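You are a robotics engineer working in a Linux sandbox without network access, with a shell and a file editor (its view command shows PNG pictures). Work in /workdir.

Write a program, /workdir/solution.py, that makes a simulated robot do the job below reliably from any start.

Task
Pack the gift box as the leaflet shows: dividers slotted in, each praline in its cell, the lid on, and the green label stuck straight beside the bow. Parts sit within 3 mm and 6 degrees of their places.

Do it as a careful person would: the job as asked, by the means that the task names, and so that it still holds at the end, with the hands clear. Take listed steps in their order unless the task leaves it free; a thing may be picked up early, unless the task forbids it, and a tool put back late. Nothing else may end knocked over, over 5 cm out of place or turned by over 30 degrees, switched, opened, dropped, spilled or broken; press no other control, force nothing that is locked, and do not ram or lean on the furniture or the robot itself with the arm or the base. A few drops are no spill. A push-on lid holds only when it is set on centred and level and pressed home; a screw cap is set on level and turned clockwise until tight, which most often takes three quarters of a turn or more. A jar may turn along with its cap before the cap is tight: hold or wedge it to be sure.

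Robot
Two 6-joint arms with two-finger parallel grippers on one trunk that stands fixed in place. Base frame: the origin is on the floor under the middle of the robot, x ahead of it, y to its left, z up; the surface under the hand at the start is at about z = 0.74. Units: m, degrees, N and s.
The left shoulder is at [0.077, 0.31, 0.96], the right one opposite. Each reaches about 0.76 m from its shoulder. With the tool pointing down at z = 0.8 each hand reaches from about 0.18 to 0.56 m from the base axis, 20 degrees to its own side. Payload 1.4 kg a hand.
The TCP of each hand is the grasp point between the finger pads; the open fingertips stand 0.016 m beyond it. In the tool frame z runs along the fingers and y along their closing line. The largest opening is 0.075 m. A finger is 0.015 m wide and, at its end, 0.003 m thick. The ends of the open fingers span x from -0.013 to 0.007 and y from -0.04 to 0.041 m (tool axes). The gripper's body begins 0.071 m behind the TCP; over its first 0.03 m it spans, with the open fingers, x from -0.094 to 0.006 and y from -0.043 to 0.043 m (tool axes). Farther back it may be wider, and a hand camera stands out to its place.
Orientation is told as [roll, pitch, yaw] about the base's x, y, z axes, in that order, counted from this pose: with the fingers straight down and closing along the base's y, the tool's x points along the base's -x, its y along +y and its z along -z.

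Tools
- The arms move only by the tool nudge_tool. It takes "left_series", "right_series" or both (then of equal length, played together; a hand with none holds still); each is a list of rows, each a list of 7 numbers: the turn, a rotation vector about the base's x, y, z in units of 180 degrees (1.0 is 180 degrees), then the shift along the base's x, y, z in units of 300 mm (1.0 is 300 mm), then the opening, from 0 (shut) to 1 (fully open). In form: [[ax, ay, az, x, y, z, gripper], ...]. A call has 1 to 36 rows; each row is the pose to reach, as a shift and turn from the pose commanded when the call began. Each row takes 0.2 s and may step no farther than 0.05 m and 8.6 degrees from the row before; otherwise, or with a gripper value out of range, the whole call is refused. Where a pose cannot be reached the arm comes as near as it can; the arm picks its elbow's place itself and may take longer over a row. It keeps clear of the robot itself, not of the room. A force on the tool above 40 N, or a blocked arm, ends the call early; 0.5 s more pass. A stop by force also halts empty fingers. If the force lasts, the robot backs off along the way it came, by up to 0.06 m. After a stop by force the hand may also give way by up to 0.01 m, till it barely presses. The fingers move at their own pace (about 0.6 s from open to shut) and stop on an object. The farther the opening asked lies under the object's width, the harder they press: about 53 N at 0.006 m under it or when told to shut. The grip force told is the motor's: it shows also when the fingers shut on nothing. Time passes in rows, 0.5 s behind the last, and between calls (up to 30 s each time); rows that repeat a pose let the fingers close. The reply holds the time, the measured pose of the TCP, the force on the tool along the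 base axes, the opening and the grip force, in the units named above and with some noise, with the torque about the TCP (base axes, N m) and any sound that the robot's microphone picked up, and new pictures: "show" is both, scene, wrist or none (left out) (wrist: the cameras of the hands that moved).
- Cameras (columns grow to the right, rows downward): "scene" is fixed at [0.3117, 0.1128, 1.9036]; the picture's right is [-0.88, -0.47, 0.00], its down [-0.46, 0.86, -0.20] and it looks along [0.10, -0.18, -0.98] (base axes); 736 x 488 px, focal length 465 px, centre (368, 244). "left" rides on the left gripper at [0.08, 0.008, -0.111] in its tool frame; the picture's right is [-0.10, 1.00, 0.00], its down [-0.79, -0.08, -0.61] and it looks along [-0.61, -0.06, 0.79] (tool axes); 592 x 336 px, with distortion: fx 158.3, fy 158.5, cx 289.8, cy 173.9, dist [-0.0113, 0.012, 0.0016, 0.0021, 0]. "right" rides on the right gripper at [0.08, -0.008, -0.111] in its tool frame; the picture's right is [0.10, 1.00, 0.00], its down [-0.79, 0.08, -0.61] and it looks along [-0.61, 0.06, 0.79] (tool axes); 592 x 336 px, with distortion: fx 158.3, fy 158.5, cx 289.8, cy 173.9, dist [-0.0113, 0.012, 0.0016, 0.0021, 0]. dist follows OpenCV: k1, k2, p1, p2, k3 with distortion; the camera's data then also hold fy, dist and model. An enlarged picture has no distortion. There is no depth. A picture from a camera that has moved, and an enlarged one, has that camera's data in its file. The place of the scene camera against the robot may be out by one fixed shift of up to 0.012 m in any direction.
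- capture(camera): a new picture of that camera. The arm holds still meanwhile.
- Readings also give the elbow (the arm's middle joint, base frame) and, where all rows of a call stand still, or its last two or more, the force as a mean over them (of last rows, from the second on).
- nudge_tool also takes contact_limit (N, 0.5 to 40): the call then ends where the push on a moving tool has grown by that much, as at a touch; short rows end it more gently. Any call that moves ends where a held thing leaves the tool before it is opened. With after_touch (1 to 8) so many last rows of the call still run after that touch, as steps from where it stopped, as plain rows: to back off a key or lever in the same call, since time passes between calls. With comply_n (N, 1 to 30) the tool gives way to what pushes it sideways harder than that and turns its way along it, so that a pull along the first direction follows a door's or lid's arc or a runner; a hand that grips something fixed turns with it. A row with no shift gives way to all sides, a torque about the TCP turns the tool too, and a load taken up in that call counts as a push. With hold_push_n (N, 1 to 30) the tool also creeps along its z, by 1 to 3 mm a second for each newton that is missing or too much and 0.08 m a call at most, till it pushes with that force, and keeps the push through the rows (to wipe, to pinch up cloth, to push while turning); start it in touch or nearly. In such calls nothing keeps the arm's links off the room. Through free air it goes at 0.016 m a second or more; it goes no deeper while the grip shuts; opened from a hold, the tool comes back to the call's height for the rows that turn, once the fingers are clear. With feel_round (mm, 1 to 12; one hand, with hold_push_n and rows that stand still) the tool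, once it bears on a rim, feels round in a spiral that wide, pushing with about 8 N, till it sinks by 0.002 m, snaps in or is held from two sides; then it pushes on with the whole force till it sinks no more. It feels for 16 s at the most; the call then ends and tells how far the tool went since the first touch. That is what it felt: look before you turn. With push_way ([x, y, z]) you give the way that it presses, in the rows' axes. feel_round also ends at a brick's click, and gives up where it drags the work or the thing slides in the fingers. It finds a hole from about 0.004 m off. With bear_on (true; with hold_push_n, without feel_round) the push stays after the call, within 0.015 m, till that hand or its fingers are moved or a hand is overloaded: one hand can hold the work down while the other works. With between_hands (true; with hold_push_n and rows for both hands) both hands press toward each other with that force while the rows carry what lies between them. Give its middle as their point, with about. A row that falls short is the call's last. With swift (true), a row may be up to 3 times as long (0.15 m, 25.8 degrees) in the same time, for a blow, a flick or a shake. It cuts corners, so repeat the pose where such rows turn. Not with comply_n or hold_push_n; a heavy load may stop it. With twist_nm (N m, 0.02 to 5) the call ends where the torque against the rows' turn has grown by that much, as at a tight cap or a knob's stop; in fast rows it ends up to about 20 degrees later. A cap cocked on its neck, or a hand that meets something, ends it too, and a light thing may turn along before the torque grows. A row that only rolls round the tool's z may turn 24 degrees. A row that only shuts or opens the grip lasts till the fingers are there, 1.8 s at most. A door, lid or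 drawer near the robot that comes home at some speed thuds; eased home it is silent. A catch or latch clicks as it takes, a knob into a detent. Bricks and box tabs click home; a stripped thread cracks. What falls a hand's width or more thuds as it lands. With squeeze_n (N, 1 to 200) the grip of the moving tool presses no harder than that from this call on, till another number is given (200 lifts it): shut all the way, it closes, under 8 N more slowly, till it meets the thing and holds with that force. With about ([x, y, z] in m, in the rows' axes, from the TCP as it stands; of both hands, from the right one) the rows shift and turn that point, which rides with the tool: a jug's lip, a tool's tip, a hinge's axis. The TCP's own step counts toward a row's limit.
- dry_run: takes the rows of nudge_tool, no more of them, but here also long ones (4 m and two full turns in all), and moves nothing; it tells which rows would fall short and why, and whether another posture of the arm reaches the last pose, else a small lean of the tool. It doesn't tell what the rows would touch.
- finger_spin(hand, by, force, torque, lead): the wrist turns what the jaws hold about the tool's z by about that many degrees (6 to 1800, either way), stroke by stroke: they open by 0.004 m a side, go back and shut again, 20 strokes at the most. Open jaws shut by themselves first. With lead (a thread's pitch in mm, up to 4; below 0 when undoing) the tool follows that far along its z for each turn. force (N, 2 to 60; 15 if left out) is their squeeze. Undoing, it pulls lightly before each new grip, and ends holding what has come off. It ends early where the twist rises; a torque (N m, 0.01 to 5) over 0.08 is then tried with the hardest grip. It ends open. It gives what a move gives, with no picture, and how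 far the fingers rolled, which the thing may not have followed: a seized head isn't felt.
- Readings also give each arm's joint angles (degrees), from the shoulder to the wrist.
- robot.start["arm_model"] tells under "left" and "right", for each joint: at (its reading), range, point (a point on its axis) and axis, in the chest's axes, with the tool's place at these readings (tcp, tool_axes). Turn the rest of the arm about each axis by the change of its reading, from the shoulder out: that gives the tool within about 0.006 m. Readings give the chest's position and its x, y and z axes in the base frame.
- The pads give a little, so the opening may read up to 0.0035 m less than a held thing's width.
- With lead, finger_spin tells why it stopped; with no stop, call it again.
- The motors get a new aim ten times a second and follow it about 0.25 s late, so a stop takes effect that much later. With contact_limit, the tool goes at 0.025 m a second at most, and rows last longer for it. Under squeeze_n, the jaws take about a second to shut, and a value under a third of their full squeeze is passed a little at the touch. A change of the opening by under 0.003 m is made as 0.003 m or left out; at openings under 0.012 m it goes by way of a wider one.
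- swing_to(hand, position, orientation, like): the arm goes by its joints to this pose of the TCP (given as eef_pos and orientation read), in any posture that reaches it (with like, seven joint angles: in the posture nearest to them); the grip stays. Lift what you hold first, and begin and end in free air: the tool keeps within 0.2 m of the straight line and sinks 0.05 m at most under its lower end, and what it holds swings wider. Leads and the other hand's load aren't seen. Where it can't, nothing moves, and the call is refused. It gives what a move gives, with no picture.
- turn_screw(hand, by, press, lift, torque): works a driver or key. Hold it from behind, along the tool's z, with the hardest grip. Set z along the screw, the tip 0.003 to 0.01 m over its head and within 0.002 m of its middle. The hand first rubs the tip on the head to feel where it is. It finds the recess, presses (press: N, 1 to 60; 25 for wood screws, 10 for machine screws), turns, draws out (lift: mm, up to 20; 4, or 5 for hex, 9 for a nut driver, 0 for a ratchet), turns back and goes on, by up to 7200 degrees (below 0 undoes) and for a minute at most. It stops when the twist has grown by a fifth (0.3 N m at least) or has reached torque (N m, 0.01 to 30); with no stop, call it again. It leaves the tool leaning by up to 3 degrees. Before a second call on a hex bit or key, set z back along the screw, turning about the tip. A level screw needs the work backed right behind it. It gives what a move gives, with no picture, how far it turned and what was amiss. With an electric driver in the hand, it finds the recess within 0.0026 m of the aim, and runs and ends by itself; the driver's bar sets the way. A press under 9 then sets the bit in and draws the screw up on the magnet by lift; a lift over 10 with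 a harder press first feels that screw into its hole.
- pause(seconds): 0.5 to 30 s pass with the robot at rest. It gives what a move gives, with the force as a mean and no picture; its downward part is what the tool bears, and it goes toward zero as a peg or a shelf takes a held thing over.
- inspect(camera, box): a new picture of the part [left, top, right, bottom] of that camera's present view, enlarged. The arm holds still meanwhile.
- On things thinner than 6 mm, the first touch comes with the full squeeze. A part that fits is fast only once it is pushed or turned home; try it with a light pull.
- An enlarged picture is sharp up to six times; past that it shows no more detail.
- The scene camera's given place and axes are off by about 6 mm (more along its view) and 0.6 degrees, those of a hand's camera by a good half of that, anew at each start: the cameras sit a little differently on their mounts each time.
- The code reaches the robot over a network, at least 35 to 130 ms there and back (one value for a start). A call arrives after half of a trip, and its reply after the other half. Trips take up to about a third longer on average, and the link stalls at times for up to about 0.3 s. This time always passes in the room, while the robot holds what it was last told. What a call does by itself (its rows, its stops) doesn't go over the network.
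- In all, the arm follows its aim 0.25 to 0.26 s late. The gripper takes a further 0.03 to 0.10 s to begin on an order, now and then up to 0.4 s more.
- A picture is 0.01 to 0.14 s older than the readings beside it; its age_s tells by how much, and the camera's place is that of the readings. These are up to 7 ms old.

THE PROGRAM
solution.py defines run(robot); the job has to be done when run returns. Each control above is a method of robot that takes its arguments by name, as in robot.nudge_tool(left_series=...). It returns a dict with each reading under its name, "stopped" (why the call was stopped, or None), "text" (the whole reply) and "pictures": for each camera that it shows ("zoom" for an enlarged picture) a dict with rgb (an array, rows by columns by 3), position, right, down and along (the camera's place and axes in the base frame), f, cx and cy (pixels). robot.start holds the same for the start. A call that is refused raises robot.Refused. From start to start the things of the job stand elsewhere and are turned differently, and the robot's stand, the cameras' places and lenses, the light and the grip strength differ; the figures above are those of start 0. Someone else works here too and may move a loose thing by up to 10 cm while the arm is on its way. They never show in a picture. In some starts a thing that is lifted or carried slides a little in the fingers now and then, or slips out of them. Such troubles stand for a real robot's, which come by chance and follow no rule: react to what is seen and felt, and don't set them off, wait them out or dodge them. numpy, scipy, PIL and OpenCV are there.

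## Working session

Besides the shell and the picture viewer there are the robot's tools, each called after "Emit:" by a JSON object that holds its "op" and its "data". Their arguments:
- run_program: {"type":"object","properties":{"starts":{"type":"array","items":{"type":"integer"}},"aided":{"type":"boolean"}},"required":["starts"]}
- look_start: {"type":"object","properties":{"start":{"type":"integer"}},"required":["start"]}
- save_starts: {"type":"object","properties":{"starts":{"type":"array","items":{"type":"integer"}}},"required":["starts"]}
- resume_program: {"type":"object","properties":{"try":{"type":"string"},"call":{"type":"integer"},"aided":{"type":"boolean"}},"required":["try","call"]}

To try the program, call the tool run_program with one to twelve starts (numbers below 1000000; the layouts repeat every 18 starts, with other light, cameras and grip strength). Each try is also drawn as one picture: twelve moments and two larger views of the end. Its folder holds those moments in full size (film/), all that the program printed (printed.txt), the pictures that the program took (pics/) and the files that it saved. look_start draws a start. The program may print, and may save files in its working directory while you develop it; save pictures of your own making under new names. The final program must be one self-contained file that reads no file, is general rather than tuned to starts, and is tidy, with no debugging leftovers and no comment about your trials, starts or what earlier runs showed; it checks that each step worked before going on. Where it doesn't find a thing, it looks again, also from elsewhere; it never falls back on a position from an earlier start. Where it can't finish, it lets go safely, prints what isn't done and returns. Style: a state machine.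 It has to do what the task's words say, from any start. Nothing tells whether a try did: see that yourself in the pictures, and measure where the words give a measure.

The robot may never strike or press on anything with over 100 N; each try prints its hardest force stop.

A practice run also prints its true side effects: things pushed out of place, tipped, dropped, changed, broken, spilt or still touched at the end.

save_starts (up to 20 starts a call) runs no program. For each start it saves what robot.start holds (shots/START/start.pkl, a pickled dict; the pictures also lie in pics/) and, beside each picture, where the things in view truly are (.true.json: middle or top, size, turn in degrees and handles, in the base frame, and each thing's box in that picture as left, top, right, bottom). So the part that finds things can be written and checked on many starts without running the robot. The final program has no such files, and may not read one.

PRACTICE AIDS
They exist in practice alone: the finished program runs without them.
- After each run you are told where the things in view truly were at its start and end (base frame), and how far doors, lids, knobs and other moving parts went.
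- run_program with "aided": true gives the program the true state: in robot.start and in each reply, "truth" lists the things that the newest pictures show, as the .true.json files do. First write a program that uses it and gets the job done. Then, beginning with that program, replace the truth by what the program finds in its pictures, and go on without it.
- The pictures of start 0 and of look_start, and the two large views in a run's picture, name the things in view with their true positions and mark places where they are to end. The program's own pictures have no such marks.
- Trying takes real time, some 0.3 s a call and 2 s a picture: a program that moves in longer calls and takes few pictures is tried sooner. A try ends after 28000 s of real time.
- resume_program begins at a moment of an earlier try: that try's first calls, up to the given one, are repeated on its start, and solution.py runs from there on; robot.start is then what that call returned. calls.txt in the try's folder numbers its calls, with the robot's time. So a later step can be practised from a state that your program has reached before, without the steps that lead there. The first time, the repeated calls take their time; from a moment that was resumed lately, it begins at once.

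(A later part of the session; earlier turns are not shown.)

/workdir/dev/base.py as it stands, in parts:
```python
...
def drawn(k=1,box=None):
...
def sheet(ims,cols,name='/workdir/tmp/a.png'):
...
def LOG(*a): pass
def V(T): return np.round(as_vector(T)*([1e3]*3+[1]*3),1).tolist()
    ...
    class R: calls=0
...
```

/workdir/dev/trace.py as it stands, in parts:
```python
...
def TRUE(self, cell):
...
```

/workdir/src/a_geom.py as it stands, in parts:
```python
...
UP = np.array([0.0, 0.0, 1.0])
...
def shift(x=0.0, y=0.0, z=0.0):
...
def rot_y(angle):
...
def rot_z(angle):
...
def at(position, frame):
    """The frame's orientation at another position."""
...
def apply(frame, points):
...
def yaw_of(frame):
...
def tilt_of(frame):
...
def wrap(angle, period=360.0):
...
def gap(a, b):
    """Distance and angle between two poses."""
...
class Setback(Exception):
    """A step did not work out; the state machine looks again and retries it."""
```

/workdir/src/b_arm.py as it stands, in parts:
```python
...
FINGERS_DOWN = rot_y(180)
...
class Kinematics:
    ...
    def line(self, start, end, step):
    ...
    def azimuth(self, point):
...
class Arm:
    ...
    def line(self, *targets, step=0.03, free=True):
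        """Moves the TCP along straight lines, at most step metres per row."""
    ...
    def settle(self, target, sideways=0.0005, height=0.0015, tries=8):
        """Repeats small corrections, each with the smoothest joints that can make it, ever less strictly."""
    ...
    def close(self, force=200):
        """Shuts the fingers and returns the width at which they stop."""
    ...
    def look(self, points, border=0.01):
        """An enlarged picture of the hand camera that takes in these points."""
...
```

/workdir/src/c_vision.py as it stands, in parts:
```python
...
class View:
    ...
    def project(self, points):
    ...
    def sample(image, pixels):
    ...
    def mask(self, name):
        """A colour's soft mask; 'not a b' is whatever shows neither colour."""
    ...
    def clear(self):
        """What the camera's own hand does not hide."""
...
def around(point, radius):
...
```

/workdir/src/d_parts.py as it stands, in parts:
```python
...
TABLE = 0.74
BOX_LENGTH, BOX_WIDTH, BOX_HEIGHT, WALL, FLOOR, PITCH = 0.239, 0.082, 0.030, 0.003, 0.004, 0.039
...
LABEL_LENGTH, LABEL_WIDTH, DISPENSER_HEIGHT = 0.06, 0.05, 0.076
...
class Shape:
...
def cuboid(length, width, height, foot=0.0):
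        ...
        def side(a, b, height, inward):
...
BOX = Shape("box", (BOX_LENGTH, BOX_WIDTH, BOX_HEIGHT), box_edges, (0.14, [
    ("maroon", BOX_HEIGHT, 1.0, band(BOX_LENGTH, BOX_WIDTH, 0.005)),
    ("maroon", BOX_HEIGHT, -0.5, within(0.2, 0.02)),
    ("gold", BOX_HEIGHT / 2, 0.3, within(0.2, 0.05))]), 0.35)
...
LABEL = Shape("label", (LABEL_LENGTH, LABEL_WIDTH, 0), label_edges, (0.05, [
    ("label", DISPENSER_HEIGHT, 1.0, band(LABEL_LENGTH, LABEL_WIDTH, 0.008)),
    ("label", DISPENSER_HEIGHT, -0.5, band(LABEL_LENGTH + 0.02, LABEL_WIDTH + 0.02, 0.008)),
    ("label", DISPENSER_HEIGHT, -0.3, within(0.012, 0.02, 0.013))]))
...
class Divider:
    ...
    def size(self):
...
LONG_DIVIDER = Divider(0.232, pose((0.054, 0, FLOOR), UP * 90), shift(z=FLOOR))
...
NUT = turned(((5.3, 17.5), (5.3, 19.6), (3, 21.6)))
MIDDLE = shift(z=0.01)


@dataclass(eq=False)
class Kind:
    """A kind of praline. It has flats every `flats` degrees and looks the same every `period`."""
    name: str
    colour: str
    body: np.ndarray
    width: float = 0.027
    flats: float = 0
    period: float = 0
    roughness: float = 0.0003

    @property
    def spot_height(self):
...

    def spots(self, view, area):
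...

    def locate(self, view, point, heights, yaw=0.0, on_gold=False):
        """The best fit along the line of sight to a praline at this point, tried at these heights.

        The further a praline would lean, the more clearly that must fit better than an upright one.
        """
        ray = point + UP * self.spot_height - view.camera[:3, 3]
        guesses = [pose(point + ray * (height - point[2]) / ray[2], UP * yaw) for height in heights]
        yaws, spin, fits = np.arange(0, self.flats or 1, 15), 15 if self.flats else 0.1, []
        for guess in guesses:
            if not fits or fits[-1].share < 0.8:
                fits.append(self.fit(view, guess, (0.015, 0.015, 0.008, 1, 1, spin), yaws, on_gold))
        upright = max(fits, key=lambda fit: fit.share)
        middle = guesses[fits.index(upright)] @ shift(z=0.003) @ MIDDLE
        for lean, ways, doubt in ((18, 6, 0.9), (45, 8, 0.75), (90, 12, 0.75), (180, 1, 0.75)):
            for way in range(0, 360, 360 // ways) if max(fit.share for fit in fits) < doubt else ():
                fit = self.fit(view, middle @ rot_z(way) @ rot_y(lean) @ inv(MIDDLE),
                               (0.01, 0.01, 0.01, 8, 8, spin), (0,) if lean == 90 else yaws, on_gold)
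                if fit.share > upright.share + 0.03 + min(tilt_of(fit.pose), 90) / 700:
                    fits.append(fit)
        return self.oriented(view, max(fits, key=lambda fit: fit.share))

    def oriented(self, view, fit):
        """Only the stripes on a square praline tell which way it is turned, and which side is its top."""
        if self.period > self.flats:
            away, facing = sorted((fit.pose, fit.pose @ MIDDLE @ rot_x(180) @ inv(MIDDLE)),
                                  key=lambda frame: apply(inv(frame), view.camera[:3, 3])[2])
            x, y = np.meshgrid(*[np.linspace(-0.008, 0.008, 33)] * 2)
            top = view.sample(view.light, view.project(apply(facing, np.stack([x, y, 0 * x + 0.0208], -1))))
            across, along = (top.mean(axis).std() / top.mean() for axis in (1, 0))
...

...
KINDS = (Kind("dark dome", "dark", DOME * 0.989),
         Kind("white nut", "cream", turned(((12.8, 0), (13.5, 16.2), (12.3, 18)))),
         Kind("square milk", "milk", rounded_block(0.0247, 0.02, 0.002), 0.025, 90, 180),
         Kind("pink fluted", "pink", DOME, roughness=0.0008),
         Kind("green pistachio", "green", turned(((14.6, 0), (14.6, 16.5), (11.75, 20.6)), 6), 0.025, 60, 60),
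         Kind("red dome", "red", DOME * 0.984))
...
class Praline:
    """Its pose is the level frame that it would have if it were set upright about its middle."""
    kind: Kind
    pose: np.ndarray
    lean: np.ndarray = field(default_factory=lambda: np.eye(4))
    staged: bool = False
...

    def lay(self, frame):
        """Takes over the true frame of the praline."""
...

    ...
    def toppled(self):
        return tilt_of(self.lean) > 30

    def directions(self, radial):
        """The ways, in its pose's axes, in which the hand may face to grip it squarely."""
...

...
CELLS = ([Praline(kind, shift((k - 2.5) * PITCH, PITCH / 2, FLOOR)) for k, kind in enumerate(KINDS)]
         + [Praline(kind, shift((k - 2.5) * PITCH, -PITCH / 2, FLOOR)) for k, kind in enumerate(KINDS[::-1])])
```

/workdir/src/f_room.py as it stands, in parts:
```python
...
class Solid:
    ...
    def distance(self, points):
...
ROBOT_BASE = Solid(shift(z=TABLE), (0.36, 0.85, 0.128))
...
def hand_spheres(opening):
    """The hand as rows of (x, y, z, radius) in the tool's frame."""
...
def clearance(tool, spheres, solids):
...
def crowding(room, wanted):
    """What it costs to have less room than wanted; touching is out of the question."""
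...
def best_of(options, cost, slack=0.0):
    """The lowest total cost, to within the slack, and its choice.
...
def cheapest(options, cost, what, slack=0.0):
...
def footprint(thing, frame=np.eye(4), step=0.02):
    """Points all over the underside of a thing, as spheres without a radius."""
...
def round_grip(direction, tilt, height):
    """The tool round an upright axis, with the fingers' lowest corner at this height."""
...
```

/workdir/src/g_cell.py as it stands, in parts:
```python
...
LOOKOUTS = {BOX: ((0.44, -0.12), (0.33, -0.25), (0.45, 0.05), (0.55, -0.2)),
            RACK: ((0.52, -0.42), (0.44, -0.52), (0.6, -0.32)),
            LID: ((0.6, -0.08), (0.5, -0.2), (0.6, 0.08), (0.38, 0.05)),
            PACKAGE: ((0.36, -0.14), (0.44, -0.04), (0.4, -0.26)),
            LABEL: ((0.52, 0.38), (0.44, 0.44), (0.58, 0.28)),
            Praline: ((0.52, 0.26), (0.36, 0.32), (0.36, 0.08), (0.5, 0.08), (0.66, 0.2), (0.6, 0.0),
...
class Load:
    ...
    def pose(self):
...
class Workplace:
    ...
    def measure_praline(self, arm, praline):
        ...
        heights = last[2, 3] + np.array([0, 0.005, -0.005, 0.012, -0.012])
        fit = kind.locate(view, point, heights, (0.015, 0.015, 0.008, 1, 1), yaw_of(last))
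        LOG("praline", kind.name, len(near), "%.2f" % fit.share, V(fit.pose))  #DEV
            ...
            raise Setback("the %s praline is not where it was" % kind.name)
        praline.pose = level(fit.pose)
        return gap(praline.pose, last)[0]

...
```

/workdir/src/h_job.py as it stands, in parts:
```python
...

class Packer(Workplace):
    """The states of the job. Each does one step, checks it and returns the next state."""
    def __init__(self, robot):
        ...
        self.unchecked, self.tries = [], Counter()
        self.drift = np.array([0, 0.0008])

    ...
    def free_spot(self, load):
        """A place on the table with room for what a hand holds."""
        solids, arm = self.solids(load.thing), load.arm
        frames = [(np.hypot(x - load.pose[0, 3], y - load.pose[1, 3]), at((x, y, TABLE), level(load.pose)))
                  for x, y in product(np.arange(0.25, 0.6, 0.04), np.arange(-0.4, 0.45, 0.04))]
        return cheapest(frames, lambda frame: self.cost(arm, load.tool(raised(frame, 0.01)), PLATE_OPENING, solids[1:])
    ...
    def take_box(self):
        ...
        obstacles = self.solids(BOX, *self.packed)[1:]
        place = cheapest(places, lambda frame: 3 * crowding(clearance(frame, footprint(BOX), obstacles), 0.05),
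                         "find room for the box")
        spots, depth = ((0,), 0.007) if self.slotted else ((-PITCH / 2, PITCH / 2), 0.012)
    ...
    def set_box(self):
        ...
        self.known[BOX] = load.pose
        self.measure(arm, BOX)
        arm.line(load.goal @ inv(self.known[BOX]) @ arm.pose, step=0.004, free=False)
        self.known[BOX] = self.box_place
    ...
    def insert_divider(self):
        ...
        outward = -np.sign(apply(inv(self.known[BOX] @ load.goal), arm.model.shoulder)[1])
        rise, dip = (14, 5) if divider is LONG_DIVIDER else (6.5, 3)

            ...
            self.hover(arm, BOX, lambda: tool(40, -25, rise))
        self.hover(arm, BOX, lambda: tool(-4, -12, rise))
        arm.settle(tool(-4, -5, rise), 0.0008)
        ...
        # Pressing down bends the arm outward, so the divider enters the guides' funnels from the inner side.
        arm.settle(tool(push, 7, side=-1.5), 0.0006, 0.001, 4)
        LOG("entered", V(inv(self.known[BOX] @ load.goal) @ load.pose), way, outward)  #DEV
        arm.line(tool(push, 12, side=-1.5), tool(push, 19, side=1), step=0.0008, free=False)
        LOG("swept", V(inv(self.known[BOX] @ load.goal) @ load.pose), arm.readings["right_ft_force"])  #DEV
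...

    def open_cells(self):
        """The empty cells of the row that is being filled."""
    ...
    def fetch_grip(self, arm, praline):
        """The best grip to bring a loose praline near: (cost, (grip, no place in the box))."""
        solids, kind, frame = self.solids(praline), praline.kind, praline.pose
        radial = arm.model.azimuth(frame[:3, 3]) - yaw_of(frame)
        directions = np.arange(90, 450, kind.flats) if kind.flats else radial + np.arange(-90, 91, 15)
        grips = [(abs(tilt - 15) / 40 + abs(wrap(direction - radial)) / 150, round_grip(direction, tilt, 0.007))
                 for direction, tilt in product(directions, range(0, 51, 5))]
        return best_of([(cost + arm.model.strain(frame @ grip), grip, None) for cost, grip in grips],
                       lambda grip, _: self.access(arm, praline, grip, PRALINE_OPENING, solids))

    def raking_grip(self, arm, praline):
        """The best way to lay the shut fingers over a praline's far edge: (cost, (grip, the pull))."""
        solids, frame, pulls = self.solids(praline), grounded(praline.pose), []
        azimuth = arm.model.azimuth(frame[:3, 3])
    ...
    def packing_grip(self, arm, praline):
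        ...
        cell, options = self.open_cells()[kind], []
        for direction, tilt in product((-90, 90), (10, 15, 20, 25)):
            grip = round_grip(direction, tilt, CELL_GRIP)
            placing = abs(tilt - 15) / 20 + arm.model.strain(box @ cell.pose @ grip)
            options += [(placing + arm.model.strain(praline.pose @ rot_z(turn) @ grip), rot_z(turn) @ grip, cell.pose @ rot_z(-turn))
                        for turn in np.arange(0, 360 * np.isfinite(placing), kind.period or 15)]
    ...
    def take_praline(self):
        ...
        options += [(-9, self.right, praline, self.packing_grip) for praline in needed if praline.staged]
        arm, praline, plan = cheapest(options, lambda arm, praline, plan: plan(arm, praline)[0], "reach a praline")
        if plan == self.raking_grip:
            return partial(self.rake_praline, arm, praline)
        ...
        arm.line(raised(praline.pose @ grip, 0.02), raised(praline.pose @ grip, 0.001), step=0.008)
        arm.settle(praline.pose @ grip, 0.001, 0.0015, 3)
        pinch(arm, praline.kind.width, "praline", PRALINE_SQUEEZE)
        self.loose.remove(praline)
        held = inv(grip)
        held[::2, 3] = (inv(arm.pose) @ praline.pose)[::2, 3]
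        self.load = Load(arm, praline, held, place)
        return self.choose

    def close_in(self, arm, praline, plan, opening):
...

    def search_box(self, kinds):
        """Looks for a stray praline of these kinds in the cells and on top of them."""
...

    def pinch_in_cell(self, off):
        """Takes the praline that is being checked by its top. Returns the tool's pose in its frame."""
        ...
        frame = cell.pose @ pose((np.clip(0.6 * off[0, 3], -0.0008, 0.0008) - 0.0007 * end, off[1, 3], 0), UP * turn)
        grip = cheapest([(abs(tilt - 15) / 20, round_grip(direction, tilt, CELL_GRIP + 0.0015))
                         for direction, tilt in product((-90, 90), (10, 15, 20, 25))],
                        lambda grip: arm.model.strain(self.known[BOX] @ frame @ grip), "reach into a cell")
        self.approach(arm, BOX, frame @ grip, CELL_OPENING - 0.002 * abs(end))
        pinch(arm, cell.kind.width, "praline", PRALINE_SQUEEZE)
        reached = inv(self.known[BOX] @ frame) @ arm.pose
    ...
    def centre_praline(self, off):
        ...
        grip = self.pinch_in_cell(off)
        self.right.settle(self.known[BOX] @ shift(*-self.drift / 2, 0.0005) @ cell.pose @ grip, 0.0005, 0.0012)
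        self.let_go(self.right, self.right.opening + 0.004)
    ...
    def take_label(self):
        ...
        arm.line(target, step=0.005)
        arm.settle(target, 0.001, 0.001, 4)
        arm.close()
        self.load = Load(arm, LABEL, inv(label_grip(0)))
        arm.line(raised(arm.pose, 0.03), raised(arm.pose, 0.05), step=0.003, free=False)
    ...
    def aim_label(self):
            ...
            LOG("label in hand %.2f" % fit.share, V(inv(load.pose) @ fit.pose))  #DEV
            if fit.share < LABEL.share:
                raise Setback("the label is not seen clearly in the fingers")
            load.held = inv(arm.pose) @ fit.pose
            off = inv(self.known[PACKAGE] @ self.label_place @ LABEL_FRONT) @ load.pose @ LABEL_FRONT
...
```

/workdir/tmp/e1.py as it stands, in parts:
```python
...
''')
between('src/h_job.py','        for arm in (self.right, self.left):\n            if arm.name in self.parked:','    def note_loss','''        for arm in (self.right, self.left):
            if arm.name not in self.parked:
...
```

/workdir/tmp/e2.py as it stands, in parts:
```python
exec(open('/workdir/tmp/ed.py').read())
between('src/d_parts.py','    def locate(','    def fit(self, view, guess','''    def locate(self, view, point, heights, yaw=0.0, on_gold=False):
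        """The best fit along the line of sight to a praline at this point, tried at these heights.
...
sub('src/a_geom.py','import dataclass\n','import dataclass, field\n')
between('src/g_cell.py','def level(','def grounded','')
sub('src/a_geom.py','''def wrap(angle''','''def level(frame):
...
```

View /workdir/tmp/a.png

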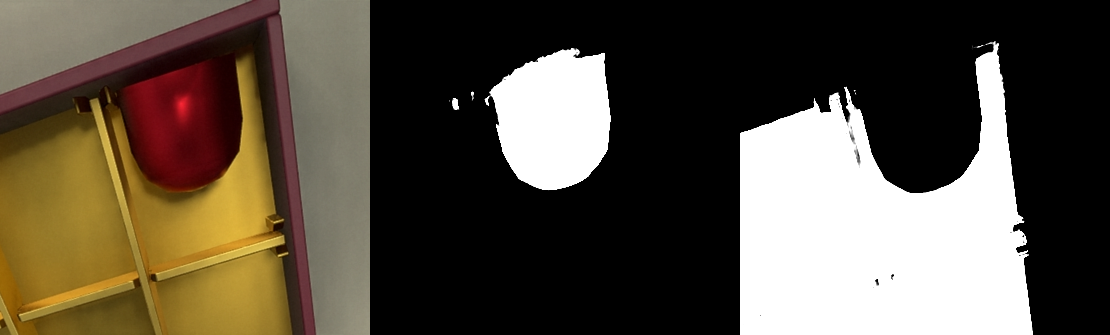

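```bash
cd /workdir && cat > tmp/e3.py <<'EOF'
exec(open('/workdir/tmp/ed.py').read())
H='src/h_job.py'
between('src/d_parts.py','    def locate(','    def oriented(','''    def locate(self, view, point, heights, yaw=0.0, on_gold=False):
        """The best fit along the line of sight to a praline at this point, tried at these heights.

        The further a praline would lean, the more clearly that must fit better than an upright one.
        On the box's golden floor it cannot lean slightly.
        """
        eye, yaws, spin, fits = view.camera[:3, 3], np.arange(0, self.flats or 1, 15), 15 if self.flats else 0.1, []

        def guess(sighted, level, height):
            return pose(eye + (sighted - eye) * (height + level - eye[2]) / (sighted - eye)[2] - UP * level, UP * yaw)
        for height in heights:
            start = guess(point + UP * self.spot_height, self.spot_height, height)
            fits.append(self.fit(view, start, (0.015, 0.015, 0.008, 1, 1, spin), yaws, on_gold))
            if fits[-1].share > 0.8:
                break
        upright = max(fits, key=lambda fit: fit.share)
        sighted = apply(upright.pose, UP * 0.012) if upright.share > 0.2 else point + UP * 0.012
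        middle = guess(sighted, 0, heights[0] + 0.013)
        for lean, ways, doubt in ((18, 6, 0 if on_gold else 0.9), (45, 8, 0.75), (90, 12, 0.75), (180, 1, 0.75)):
            for way in range(0, 360, 360 // ways) if max(fit.share for fit in fits) < doubt else ():
                fit = self.fit(view, middle @ rot_z(way) @ rot_y(lean) @ inv(MIDDLE),
                               (0.01, 0.01, 0.008, 8, 8, spin), (0,) if lean == 90 else yaws, on_gold)
                tilt = tilt_of(fit.pose)
                if fit.share > upright.share + 0.03 + min(tilt, 90) / 1000 and tilt >= 25 * on_gold:
                    fits.append(fit)
        return self.oriented(view, max(fits, key=lambda fit: fit.share))

''')
sub('src/d_parts.py','''        def guess(sighted, level, height):
            return pose(eye + (sighted - eye) * (height + level - eye[2]) / (sighted - eye)[2] - UP * level, UP * yaw)
''','''        def in_line(sighted, height):
            return pose(eye + (sighted - eye) * (height - eye[2]) / (sighted - eye)[2], UP * yaw)
''')
sub('src/d_parts.py','start = guess(point + UP * self.spot_height, self.spot_height, height)','start = raised(in_line(point + UP * self.spot_height, height + self.spot_height), -self.spot_height)')
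sub('src/d_parts.py','middle = guess(sighted, 0, heights[0] + 0.013)','middle = in_line(sighted, heights[0] + 0.013)')
sub('src/d_parts.py','MIDDLE = shift(z=0.01)\n','MIDDLE = shift(z=0.01)\n# From a lean of less than this a praline falls back onto its foot.\nSTEADY_LEAN = 35\n')
sub('src/d_parts.py','tilt_of(self.lean) > 30','tilt_of(self.lean) > STEADY_LEAN')
sub('src/d_parts.py','''    """A kind of praline. It has flats every `flats` degrees and looks the same every `period`."""''','''    """A kind of praline. It has flats every `flats` degrees and looks the same every `period`.

    When it is let go in a cell, it comes to rest by `drift` nearer to the hand's camera than it seemed.
    """''')
sub('src/d_parts.py','    roughness: float = 0.0003\n','    roughness: float = 0.0003\n    drift: float = 0.00065\n')
sub('src/d_parts.py','0.025, 90, 180),','0.025, 90, 180, drift=0.001),')
sub('src/d_parts.py','0.025, 60, 60),','0.025, 60, 60, drift=0.0017),')
sub('src/d_parts.py','    pose: np.ndarray\n    lean:','    pose: np.ndarray = None\n    lean:')
sub('src/g_cell.py','heights, (0.015, 0.015, 0.008, 1, 1), yaw_of(last))','heights, yaw_of(last))')
sub('src/g_cell.py','''        praline.pose = level(fit.pose)
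        return gap(praline.pose, last)[0]''','''        return gap(praline.lay(fit.pose).pose, last)[0]''')
sub(H,'self.drift = np.array([0, 0.0008])','self.drift = np.zeros(2)')
sub(H,'''class Packer(''','''def righting(held):
    """How to set down a praline that is held like this: (cost, the hand's tilt).

    One that cannot be brought near enough to upright is first laid on its side.
    """
    tilts = np.arange(-35, 51)
    leans = np.degrees(np.arccos(np.clip(-held[::2, 2] @ [np.sin(np.radians(tilts)), np.cos(np.radians(tilts))], -1, 1)))
    costs = np.where(leans < STEADY_LEAN, leans / 20, 3 + np.abs(leans - 90) / 20) + np.abs(tilts - 15) / 400
    return costs.min() + 2 * abs(held[1, 2]), tilts[costs.argmin()]


class Packer(''')
between(H,'        directions = np.arange(90, 450, kind.flats)','    def raking_grip','''        grips = [(abs(tilt - 15) / 40 + abs(wrap(direction - radial)) / 150,
                  round_grip(direction, tilt, 0.004 if praline.toppled else 0.007))
                 for direction, tilt in product(praline.directions(radial), range(-30 * praline.toppled, 51, 5))]
        return best_of([(cost + arm.model.strain(frame @ grip) + righting(inv(grip) @ praline.lean)[0], grip, None)
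                        for cost, grip in grips],
                       lambda grip, _: self.access(arm, praline, grip, PRALINE_OPENING, solids))

''')
sub(H,'solids, kind, frame = self.solids(praline), praline.kind, praline.pose','solids, frame = self.solids(praline), praline.pose')
sub(H,'''        for direction, tilt in product((-90, 90), (10, 15, 20, 25)):
            grip = round_grip(direction, tilt, CELL_GRIP)
            placing = abs(tilt - 15) / 20 + arm.model.strain(box @ cell.pose @ grip)
''','''        for cost, grip in cell_grips(CELL_GRIP) if not praline.toppled else ():
            placing = cost + self.cell_cost(box @ cell.pose @ grip)
''')
sub(H,'''def righting(''','''def cell_grips(height):
    """The grips that fit into a cell, each with its cost."""
    return [(abs(tilt - 15) / 20, round_grip(direction, tilt, height))
            for direction, tilt in product((-90, 90), (5, 10, 15, 20, 25))]


def righting(''')
sub(H,'''    def open_cells(self):''','''    def cell_cost(self, tool):
        """What it costs the right hand to work in a cell, which may lie near the robot's base."""
        return self.cost(self.right, tool, CELL_OPENING, [ROBOT_BASE])

    def open_cells(self):''')
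sub(H,'''        grip = cheapest([(abs(tilt - 15) / 20, round_grip(direction, tilt, CELL_GRIP + 0.0015))
                         for direction, tilt in product((-90, 90), (10, 15, 20, 25))],
                        lambda grip: arm.model.strain(self.known[BOX] @ frame @ grip), "reach into a cell")''','''        grip = cheapest(cell_grips(CELL_GRIP + 0.0015), lambda grip: self.cell_cost(self.known[BOX] @ frame @ grip),
                        "reach into a cell")''')
sub(H,'''        place = cheapest(places, lambda frame: 3 * crowding(clearance(frame, footprint(BOX), obstacles), 0.05),
                         "find room for the box")''','''        place = cheapest(places, lambda frame: 3 * crowding(clearance(frame, footprint(BOX), obstacles), 0.05)
                         + self.cell_cost(frame @ CELLS[5].pose @ round_grip(-90, 15, CELL_GRIP)), "find room for the box")''')
between(H,'        arm, praline, plan = cheapest(options,','        if plan == self.raking_grip','''        best = best_of(options, lambda arm, praline, plan: plan(arm, praline)[0])[1]
        if not best:
            self.loose = [praline for praline in self.loose if praline not in needed]
            raise Setback("there is no way to reach a praline")
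        arm, praline, plan = best
''')
sub(H,'''        arm.settle(praline.pose @ grip, 0.001, 0.0015, 3)
        pinch(arm, praline.kind.width, "praline", PRALINE_SQUEEZE)
        self.loose.remove(praline)
        held = inv(grip)
        held[::2, 3] = (inv(arm.pose) @ praline.pose)[::2, 3]
        self.load = Load(arm, praline, held, place)
        return self.choose
''','''        arm.settle(praline.pose @ grip, 0.001, 0.0015, 6)
        self.grasp(arm, praline, grip, place)
        self.loose.remove(praline)
        return self.choose

    def grasp(self, arm, praline, grip, place=None):
        """Shuts the fingers on a praline, which centres it between them."""
        pinch(arm, Praline.size[0], "praline", PRALINE_SQUEEZE)
        held = inv(grip)
        held[::2, 3] = (inv(arm.pose) @ praline.pose)[::2, 3]
        self.load = Load(arm, praline, held @ praline.lean if place is None else held, place)
''')
sub(H,'pinch(arm, cell.kind.width, "praline"','pinch(arm, Praline.size[0], "praline"')
sub('src/d_parts.py','    width: float = 0.027\n',''); sub('src/d_parts.py','0.002), 0.025, 90','0.002), 90'); sub('src/d_parts.py','6), 0.025, 60','6), 60')
between(H,'    def search_box(','    def pinch_in_cell(','''    def look_at(self, kind, place):
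        """Looks straight down at a place in the box. Returns the praline there, if one of this kind shows."""
        self.look_down(place, 0.165)
        frame = self.known[BOX] @ place
        view = self.right.look(apply(frame, cuboid(*Praline.size)), 0.018)
        fit = kind.locate(view, frame[:3, 3], [frame[2, 3]], yaw_of(frame), True)
        for _, point in kind.spots(view, around(frame[:3, 3], 0.02)) if fit.share < 0.6 else ():
            other = kind.locate(view, point, frame[2, 3] + np.array([0, 0.016, 0.024]), yaw_of(frame))
            fit = other if other.share > fit.share else fit
        LOG("look at", kind.name, "%.2f t%d" % (fit.share, tilt_of(fit.pose)), V(inv(frame) @ fit.pose))  #DEV
        return Praline(kind).lay(fit.pose) if fit.share > 0.5 else None

    def seat_of(self, praline):
        """The cell in which a praline stands upright, if any, and its frame in that of the nearest cell."""
        offs = [inv(self.known[BOX] @ cell.pose) @ praline.pose for cell in CELLS]
        cell, off = min(zip(CELLS, offs), key=lambda pair: norm(pair[1][:2, 3]))
        seated = np.abs(off[:2, 3]).max() < 0.007 and off[2, 3] < 0.008 and tilt_of(praline.lean) < 25
        return cell if seated else None, off

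    def search_box(self, kinds):
        """Looks for a stray praline of these kinds in the cells and on top of them. Returns the next state."""
        self.right.grip = 1.0
        self.look_down(np.eye(4), 0.21)
        box = self.known[BOX]
        view = self.right.look(apply(box, BOX.corners), 0.03)
        floor = cuboid(0.01, 0.01, 0.0)
        taken = [cell.pose for cell in CELLS if cell not in self.packed
                 and view.sample(view.mask("gold"), view.project(apply(box @ cell.pose, floor))[None]).mean() < 0.5]
        for kind in kinds:
            sighted = [shift(*apply(inv(box), point)[:2], FLOOR) for _, point in kind.spots(view, around(box[:3, 3], 0.13))]
            known = taken + [cell.pose for cell in self.packed if cell.kind is kind]
            for place in taken + [place for place in sighted if all(gap(place, other)[0] > 0.012 for other in known)
                                  and (np.abs(place[:2, 3]) < np.array(BOX.size[:2]) / 2 + 0.005).all()]:
                stray = self.look_at(kind, place)
                cell = self.seat_of(stray)[0] if stray else None
                if stray and not cell:
                    return partial(self.lift_stray, stray)
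                if cell and cell not in self.packed:
                    self.unchecked.append(cell if cell.kind is kind else Praline(kind, cell.pose))
                    self.lost = None
                    return self.choose
        return None

    def search_praline(self):
        """Looks for missing pralines: in the box, where one was lost, and then all over the table."""
        def count():
            return sum(praline.kind in wanted for praline in self.loose + self.packed)
        wanted = [self.lost[0].kind] if self.lost else list(self.open_cells())
        before, state = count(), self.search_box(wanted)
        if state:
            return state
        for point in ([self.lost[1]] if self.lost else []) + list(LOOKOUTS[Praline]):
            self.note_pralines(self.overview(self.arm_for(point), point))
            if count() > before:
                self.lost = None
                return self.choose
        self.lost = None
        raise Setback("a praline is not to be seen")

    def lift_stray(self, stray):
        """Takes a praline out of the box that has toppled or lies on top of the others."""
        arm, solids, place = self.right, self.solids(), inv(self.known[BOX]) @ stray.pose
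        body, options = apply(stray.lean, stray.kind.body), []
        for direction in np.r_[stray.directions(0), np.arange(0, 360, 90) - yaw_of(place)]:
            across = body @ rot_z(direction)[:3, 1]
            for tilt, height, margin, slide in product((0, 15), np.arange(0.004, 0.017, 0.003), (0.001, 0.002, 0.004, 0.007),
                                                       (0, -0.004, 0.004)):
                missed = np.ptp(across) - np.ptp(across[body[:, 2] > height + 0.001])
                grip = rot_z(direction) @ shift(slide, (across.min() + across.max()) / 2) @ round_grip(0, tilt, height)
                options.append(((np.ptp(across) + height + abs(slide)) / 0.008 + missed / 0.001 + 0.002 / margin,
                                grip, np.ptp(across) + 2 * margin))
        grip, opening = cheapest(options, lambda grip, opening: arm.model.strain(stray.pose @ grip) + crowding(
            clearance(stray.pose @ grip, hand_spheres(opening), solids) + 0.001, 0.003), "get a praline out of the box")
        LOG("stray", V(place), V(grip), opening)  #DEV
        self.approach(arm, BOX, place @ grip, opening)
        stray.pose = self.known[BOX] @ place
        self.grasp(arm, stray, grip)
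        self.lost = None
        self.unchecked += [cell for cell in self.packed if gap(cell.pose, place)[0] < 0.036 and cell not in self.unchecked]
        arm.line(raised(arm.pose, 0.03), step=0.005, free=False)
        return self.choose

    def stage_praline(self):
        """Sets the praline down on a free spot, upright and turned so that the right hand can pack it."""
        load, solids = self.load, self.solids()
        arm, praline = load.arm, load.thing
        lean = rot_y(-righting(load.held)[1]) @ FINGERS_DOWN
        body = apply(lean @ load.held, praline.kind.body)
        lowest = min(body[:, 2].min(), apply(lean, hand_spheres(0)[:, :3])[:, 2].min() - 0.002)
        setting = shift(*-body[:, :2].mean(0), -lowest) @ lean

        def land(tool):
            praline.lay(tool @ load.held).pose[2, 3] = TABLE
            praline.lean = praline.lean if praline.toppled else np.eye(4)
            return praline

        def cost(tool):
            total = self.cost(arm, tool, PRALINE_OPENING, solids)
            return total if np.isinf(total) or land(tool).toppled else total + self.packing_grip(self.right, praline)[0]
        points = np.array([(x, y, TABLE) for x, y in product(np.arange(0.25, 0.5, 0.03), np.arange(-0.06, 0.16, 0.03))])
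        rooms = np.min([solid.distance(points) for solid in solids[1:]], axis=0) - Praline.size[0] / 2
        tool = cheapest([(norm(point[:2] - STAGE) / 0.1 + crowding(room, 0.045) + abs(turn) / 100,
                          pose(point, UP * (arm.model.azimuth(point) + turn)) @ setting)
                         for point, room in zip(points, rooms) for turn in range(-90, 91, 15 if praline.kind.flats else 30)],
                        cost, "set a praline down", 0.4)
        LOG("stage", V(tool @ load.held), righting(load.held))  #DEV
        self.travel(arm, raised(tool, 0.012), 0.79)
        arm.line(raised(tool, 0.002), step=0.004, free=False)
        land(arm.pose).staged = True
        self.let_go(arm, PRALINE_OPENING, 0.03)
        self.loose.append(praline)
        return self.choose

    def place_praline(self):
        """Looks at the box and at the praline in the fingers, and sets the praline into its cell."""
        load, arm, kind = self.load, self.right, self.load.thing.kind
        cell = self.open_cells()[kind]

        def tool(height, inward=0.0):
            """The praline this high over its cell's floor, and this far toward the long divider."""
            aim = -self.drift - (0, kind.drift + np.sign(cell.pose[1, 3]) * inward)
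            return load.tool(self.known[BOX] @ shift(*aim, height) @ load.goal)
        self.hover(arm, BOX, lambda: tool(BOX_HEIGHT + 0.004, 0.002))
        frame = load.pose @ inv(load.goal) @ cell.pose
        view, spread = arm.look(apply(frame, cuboid(*Praline.size)), 0.02), (0.0005, 0.004, 0.0007, 3, 0.3, 2 if kind.flats else 0.1)
        fit = max((kind.fit(view, frame, spread, on_gold=on_gold) for on_gold in (False, True)), key=lambda fit: fit.share)
        LOG("in hand %.2f" % fit.share, V(inv(frame) @ fit.pose))  #DEV
        if fit.share > 0.55:
            # Small readings are half noise.
            slip = apply(inv(frame), fit.pose[:3, 3])
            load.held = inv(arm.pose) @ at(apply(frame, slip - np.clip(slip / 2, -0.0008, 0.0008)), load.pose)
        arm.settle(tool(BOX_HEIGHT + 0.001, 0.002), 0.001, 0.002, 5)
        arm.line(tool(0.023, 0.002), tool(0.019), tool(0.0045), step=0.003)
        arm.settle(tool(0.0035), 0.0006, 0.0015)
        LOG("release", V(inv(self.known[BOX] @ cell.pose) @ load.pose), TRUE(self, cell))  #DEV
        if gap(arm.pose, tool(0.0035))[0] > 0.004:
            raise Setback("the %s praline does not go into its cell" % kind.name)
        # A wider opening would wedge the fingers in the cell.
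        self.let_go(arm, CELL_OPENING)
        self.unchecked.append(cell)
        return partial(self.check_praline, learn=0.3)

    def check_praline(self, learn=0.0):
        """Looks straight down into a cell. What a praline just set in is off by corrects the aim for the next."""
        cell = self.unchecked[0]
        praline = self.look_at(cell.kind, cell.pose)
        seat, off = self.seat_of(praline) if praline else (None, None)
        self.packed = [other for other in self.packed if other is not cell]
        if not seat:
            self.lost = self.unchecked.pop(0), apply(self.known[BOX], cell.pose[:3, 3])
            if praline:
                return partial(self.lift_stray, praline)
            raise Setback("the %s praline is not in its cell" % cell.kind.name)
        turn = wrap(yaw_of(off), cell.kind.period) if cell.kind.period else 0
        LOG("check", cell.kind.name, V(off), TRUE(self, cell))  #DEV
        self.drift += learn * np.clip(off[:2, 3], -0.002, 0.002)
        if cell not in CELLS or abs(turn) > 40:
            return partial(self.lift_praline, off)
        if norm(off[:2, 3]) > min(0.0021 + 0.0002 * self.tries[cell], 0.0028) or abs(turn) > 4:
            return partial(self.centre_praline, off)
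        self.packed.append(self.unchecked.pop(0))
        return self.choose

''')
sub(H,'self.right.settle(self.known[BOX] @ shift(*-self.drift / 2, 0.0005) @ cell.pose @ grip, 0.0005, 0.0012)','self.right.settle(self.known[BOX] @ shift(*-(self.drift + (0, cell.kind.drift)) / 2, 0.0005) @ cell.pose @ grip, 0.0005, 0.0012)')
# label
sub(H,'''        arm.settle(target, 0.001, 0.001, 4)
        arm.close()
''','''        arm.settle(target, 0.001, 0.001, 6)
        if gap(arm.pose, target)[0] > 0.003 or arm.close() > 0.002:
            raise Setback("the fingers missed the label")
''')
sub(H,'''            if fit.share < LABEL.share:
                raise Setback("the label is not seen clearly in the fingers")''','''            if fit.share < LABEL.share:
                self.load = load if fit.share > 0.1 else None
                raise Setback("the label is not seen clearly in the fingers")''')
sub(H,'''        solids, arm = self.solids(load.thing), load.arm
''','''        solids, arm, height = self.solids(load.thing), load.arm, TABLE + DISPENSER_HEIGHT * (load.thing is LABEL)
''')
sub(H,'at((x, y, TABLE), level(load.pose)))\n','at((x, y, height), level(load.pose)))\n')
# dividers
between(H,'        self.hover(arm, BOX, lambda: tool(-4, -12, rise))','        self.measure(arm, BOX)\n        push','''        self.hover(arm, BOX, lambda: tool(clear, -12, rise))
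        arm.settle(tool(clear, -5, rise), 0.0008)
        arm.line(tool(clear, dip, rise), tool(2.5, dip, rise), tool(press, dip, rise), tool(press, 6, 2), step=0.002, free=False)
''')
sub(H,'rise, dip = (14, 5) if divider is LONG_DIVIDER else (6.5, 3)','rise, dip, clear, press = (14, 5, -7, 4.5) if divider is LONG_DIVIDER else (6.5, 3, -4, 2.5)')
sub(H,'tool(push, 7, side=-1.5)','tool(push, 7, side=-0.7)'); sub(H,'tool(push, 12, side=-1.5), tool(push, 19, side=1)','tool(push, 12, side=-0.7), tool(push, 19, side=0.7)')
EOF
python3 tmp/e3.py && ./build.sh && python3 tmp/t9.py | cut -c1-100 && python3 tmp/tilt3.py
```

```text
035_start105 587 True [ 0. -0.] 0.81 t95 d5 [0.7, -4.2, 2.9]
035_start105 587 False [ 0. -0.] 0.21 t0 d26 [-2.6, 4.4, 1.1]
035_start106 447 True [0. 0.] 0.96 t38 d-90 [-0.1, 1.5, 6.4]
035_start106 447 True [-0.9   1.54] 0.96 t38 d-90 [-0.1, 1.5, 6.4]
035_start106 447 False [0. 0.] 0.96 t38 d-90 [-0.1, 1.5, 6.4]
035_start106 447 False [-0.9   1.54] 0.96 t38 d-90 [-0.1, 1.5, 6.3]
035_start95 485 True [0. 0.] 0.67 t90 d-1 [0.8, 9.2, 8.2]
035_start95 485 True [-0.57  8.  ] 0.65 t48 d-175 [-1.4, 8.9, -1.3]
035_start95 485 False [0. 0.] 0.77 t88 d-90 [-0.5, 7.6, 5.5]
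035_start95 485 False [-0.57  8.  ] 0.76 t89 d-90 [-0.5, 7.6, 5.5]
035_start95 501 True [ 0. -0.] 0.71 t90 d-91 [-0.5, 7.6, 5.3]
035_start95 501 True [-0.59  8.04] 0.73 t90 d-91 [-0.5, 7.6, 5.3]
035_start95 501 False [ 0. -0.] 0.59 t11 d-50 [-0.4, 7.1, 2.3]
035_start95 501 False [-0.59  8.04] 0.74 t88 d-91 [-0.4, 7.6, 5.3]
035_start95 517 True [0. 0.] 0.77 t89 d-92 [-0.5, 7.5, 5.5]
035_start95 517 True [-0.69  7.85] 0.78 t89 d-92 [-0.5, 7.5, 5.5]
035_start95 517 False [0. 0.] 0.51 t16 d-53 [-0.3, 6.2, 0.5]
035_start95 517 False [-0.69  7.85] 0.80 t89 d-91 [-0.5, 7.5, 5.5]
035_start105 489 dark dome 1 0.95 t23 [485.94  70.45 749.97] 0.4
035_start105 535 dark dome 1 0.82 t96 [481.86  18.91 749.32] 1.2
035_start105 542 dark dome 1 0.81 t94 [484.55  18.92 753.05] 1.2
035_start105 554 dark dome 1 0.70 t94 [503.42  27.32 751.78] 1.3
035_start105 565 dark dome 1 0.90 t89 [313.2   32.18 752.06] 1.2
035_start105 567 dark dome 1 0.66 t0 [316.5   34.17 748.18] 1.4
035_start105 587 dark dome 0 0.81 t92 [278.08 -96.93 760.44] 1.2
035_start106 447 green pistachio 1 0.95 t38 [ 290.82 -147.39  762.83] 1.1
035_start106 461 green pistachio 1 0.95 t36 [ 289.97 -146.85  762.65] 1.2
035_start105 732 green pistachio 1 1.00 t0 [ 416.74 -174.53  753.74] 0.1
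035_start105 687 white nut 1 0.81 t0 [ 311.5  -118.13  753.48] 0.1
032_start41 267 square milk 1 0.96 t2 [451.38 284.58 751.98] 4.6
```

```bash
cd /workdir && cat > tmp/t10.py <<'EOF'
exec(open('/workdir/dev/base.py').read())
ims=[]; orig=Kind.fit; R=[]
def fit(self,*a,**k):
    f=orig(self,*a,**k); R.append((f.share,tilt_of(f.pose),apply(f.pose,(0,0,.01))*1e3,drawn(2)[140:480,380:800].copy())); return f
Kind.fit=fit
for run,k,ki,p in (('035_start105',567,0,(320,41)),('035_start105',554,0,(501,23))):
    R.clear(); v=load(run,k); kind=KINDS[ki]; last=np.array([*p,740])/1e3
    near=[q for _,q in kind.spots(v,around(last,.04))]; point=min(near,key=lambda q:norm(q-last),default=last)
    kind.locate(v,point,.74+np.array([0,.005,-.005,.012,-.012]),0)
    for r in sorted(R,key=lambda r:-r[0])[:6]: print('%.2f t%d'%r[:2],r[2])
    ims+=[max((r for r in R if r[1]<5),key=lambda r:r[0])[3],max((r for r in R if r[1]>70),key=lambda r:r[0])[3],cv2.resize(v.mask('dark'),None,fx=2,fy=2)[140:480,380:800]]
sheet(ims,3)
EOF
python3 tmp/t10.py
```

```text
0.75 t89 [313.46  31.85 752.11]
0.69 t45 [313.22  29.14 755.48]
0.66 t0 [316.5   34.17 748.18]
0.66 t22 [315.85  32.92 750.33]
0.64 t0 [314.84  31.44 752.04]
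0.64 t0 [320.29  40.38 739.2 ]
0.70 t94 [503.42  27.32 751.78]
0.57 t51 [503.82  27.43 751.3 ]
0.56 t21 [502.6   25.44 753.72]
0.55 t0 [514.48  37.78 736.46]
0.54 t14 [505.09  27.54 750.61]
0.53 t89 [503.9   26.13 752.62]
```

View /workdir/tmp/a.png

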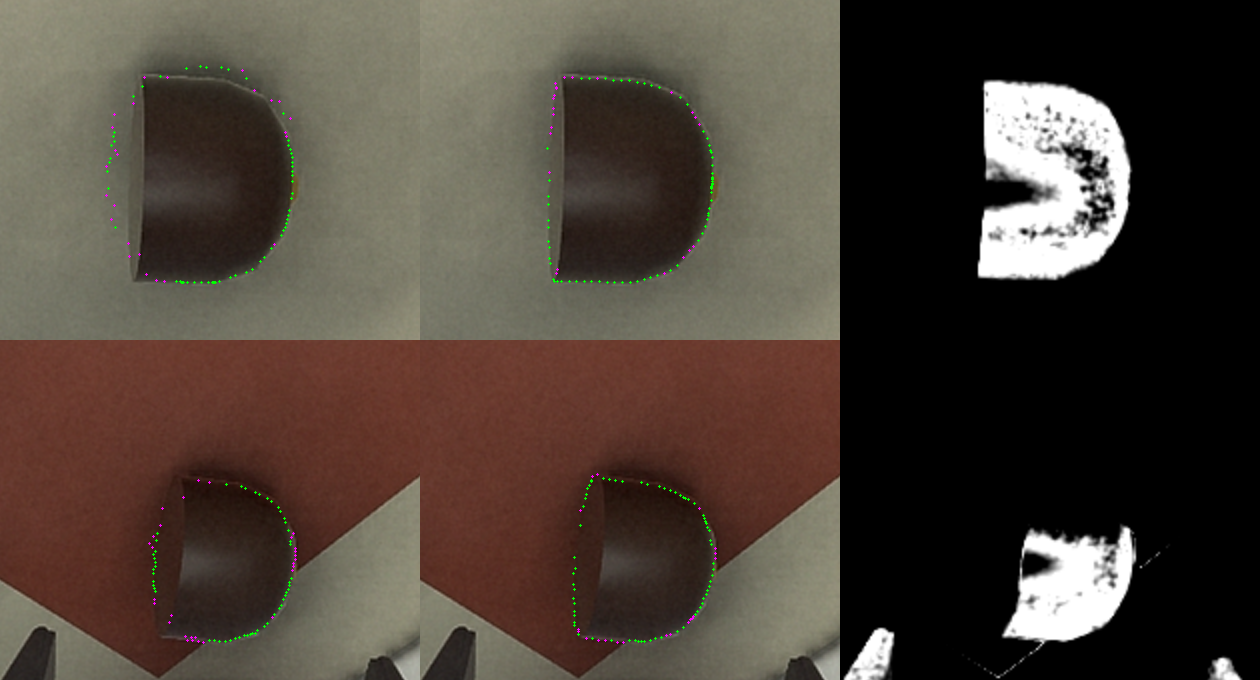

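```bash
cd /workdir && cat > tmp/t11.py <<'EOF'
exec(open('/workdir/dev/base.py').read())
orig=Kind.fit; R=[]; otrack=track; TS=[]
def track(*a,**k):
    f=otrack(*a,**k); TS.append(f.share); return f
def fit(self,*a,**k):
    TS.clear(); f=orig(self,*a,**k); R.append((f.share,max(TS[:-1]),tilt_of(f.pose))); s=f.share; f.share=min(s,.7); return f
Kind.fit=fit
O=pickle.load(open('/workdir/tmp/closeviews.pkl','rb')); C=pickle.load(open('/workdir/tmp/checkdata.pkl','rb'))
cases=[('035_start105',k,0,p,0,90) for k,p in ((535,(478,20,740)),(542,(481,15,740)),(554,(501,23,740)),(565,(323,45,740)),(567,(320,41,740)))]
cases+=[(o['run'],o['kc'],o['kind'],o['frame'][:3,3]*1e3,1,90) for o in C if (o['run'][-3:],o['kc']) in (('t95',485),('t95',501),('t95',517),('105',587),('106',447))]
cases+=[(o[0],o[1],o[2],o[3][:3],0,o[5]['tilt']) for o in sorted((o for o in O if o[4]>.3),key=lambda o:o[4])[:22]]
cases+=[(o['run'],o['kc'],o['kind'],o['frame'][:3,3]*1e3,1,0) for o in C if (o['run'][-3:],o['kc']) in (('105',687),('107',565),('t98',556),('t93',688),('t93',720),('t96',387),('t70',359))]
for run,k,ki,p,g,tt in cases:
    R.clear(); v=load(run,k); kind=KINDS[ki]; last=np.array(p)/1e3; last[2]=last[2] if g else .74
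    near=[q for _,q in kind.spots(v,around(last,.04))]; point=last if g else min(near,key=lambda q:norm(q-last),default=last)
    kind.locate(v,point,[last[2]] if g else .74+np.array([0,.005,-.005,.012,-.012]),0,g)
    b=lambda lo,hi,w:'%.2f/%.2f t%3d'%max([r for r in R if lo<=r[2]<hi] or [(0,0,0)],key=lambda r:r[0]+w*r[1])
    print(run[-3:],k,kind.name[:4],g,'t%2d'%tt,'|',b(0,5,1),'|',b(5,30,1),'|',b(30,181,1))
EOF
timeout 560 python3 tmp/t11.py
```

```text
105 535 dark 0 t90 | 0.50/0.27 t  0 | 0.65/0.34 t 19 | 0.82/0.47 t 96
105 542 dark 0 t90 | 0.53/0.31 t  0 | 0.50/0.39 t 14 | 0.81/0.36 t 94
105 554 dark 0 t90 | 0.55/0.33 t  0 | 0.52/0.36 t 20 | 0.70/0.28 t 94
105 565 dark 0 t90 | 0.51/0.46 t  0 | 0.55/0.40 t 17 | 0.90/0.59 t 89
105 567 dark 0 t90 | 0.64/0.49 t  0 | 0.66/0.41 t 22 | 0.75/0.53 t 89
105 587 dark 1 t90 | 0.43/0.34 t  0 | 0.00/0.00 t  0 | 0.82/0.48 t 95
106 447 gree 1 t90 | 0.60/0.36 t  0 | 0.00/0.00 t  0 | 0.96/0.87 t 38
t95 485 red  1 t90 | 0.61/0.36 t  0 | 0.00/0.00 t  0 | 0.71/0.54 t 89
t95 501 red  1 t90 | 0.52/0.34 t  0 | 0.00/0.00 t  0 | 0.72/0.55 t 88
t95 517 red  1 t90 | 0.62/0.43 t  0 | 0.00/0.00 t  0 | 0.79/0.55 t 89
102 357 whit 0 t16 | 0.40/0.52 t  0 | 0.88/1.00 t 18 | 0.60/0.97 t 81
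102 417 whit 0 t16 | 0.34/0.46 t  0 | 0.77/0.95 t 18 | 0.69/0.97 t 41
102 423 whit 0 t16 | 0.35/0.52 t  0 | 0.97/1.00 t 18 | 0.60/1.00 t 89
t66 384 whit 0 t16 | 0.29/0.50 t  0 | 0.86/1.00 t 19 | 0.64/0.92 t 80
102 369 whit 0 t16 | 0.33/0.48 t  0 | 0.83/0.97 t 18 | 0.52/0.83 t 88
102 375 whit 0 t16 | 0.31/0.52 t  0 | 0.98/1.00 t 19 | 0.62/0.99 t 84
102 411 whit 0 t16 | 0.38/0.58 t  0 | 0.79/0.98 t 17 | 0.52/0.75 t 95
102 549 squa 0 t20 | 0.34/0.11 t  0 | 0.48/0.29 t 24 | 0.52/0.25 t 45
102 599 squa 0 t20 | 0.40/0.37 t  0 | 0.97/0.66 t 19 | 0.97/0.58 t160
t66 378 whit 0 t16 | 0.42/0.59 t  0 | 0.88/1.00 t 20 | 0.64/0.85 t 77
102 467 squa 0 t20 | 0.43/0.31 t  0 | 0.41/0.34 t 19 | 0.55/0.43 t 45
102 591 squa 0 t20 | 0.44/0.35 t  0 | 0.93/0.90 t 22 | 0.82/0.80 t162
102 223 squa 0 t20 | 0.46/0.40 t  0 | 0.94/0.94 t 20 | 0.85/0.84 t162
102 363 whit 0 t16 | 0.45/0.56 t  0 | 0.91/1.00 t 19 | 0.47/0.64 t 86
102 351 whit 0 t16 | 0.45/0.56 t  0 | 0.86/1.00 t 19 | 0.64/0.93 t 75
t66 255 squa 0 t20 | 0.48/0.31 t  0 | 0.85/0.87 t 18 | 0.85/0.85 t161
102 585 squa 0 t20 | 0.52/0.30 t  0 | 0.69/0.71 t 23 | 0.71/0.47 t169
t97 652 gree 0 t15 | 0.48/0.45 t  0 | 0.94/0.89 t 15 | 0.54/0.51 t 48
102 461 squa 0 t20 | 0.49/0.31 t  0 | 0.98/0.44 t 18 | 0.61/0.48 t 55
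t97 607 gree 0 t15 | 0.45/0.43 t  0 | 0.84/0.73 t 13 | 0.56/0.60 t169
t97 613 gree 0 t15 | 0.49/0.39 t  0 | 0.90/0.90 t 13 | 0.73/0.65 t170
t66 390 whit 0 t16 | 0.50/0.55 t  0 | 0.88/1.00 t 19 | 0.50/0.63 t 84
t70 359 red  1 t 0 | 0.50/0.55 t  0 | 0.00/0.00 t  0 | 0.70/0.57 t 45
105 687 whit 1 t 0 | 0.81/1.00 t  0 | 0.00/0.00 t  0 | 0.74/1.00 t178
107 565 whit 1 t 0 | 0.80/1.00 t  0 | 0.00/0.00 t  0 | 0.63/1.00 t178
t93 688 red  1 t 0 | 0.62/0.64 t  0 | 0.00/0.00 t  0 | 0.62/0.57 t 45
t93 720 red  1 t 0 | 0.70/0.64 t  0 | 0.00/0.00 t  0 | 0.71/0.52 t 40
t96 387 dark 1 t 0 | 0.91/0.88 t  0 | 0.00/0.00 t  0 | 0.97/0.98 t176
t98 556 whit 1 t 0 | 0.81/1.00 t  0 | 0.00/0.00 t  0 | 0.70/1.00 t179
```

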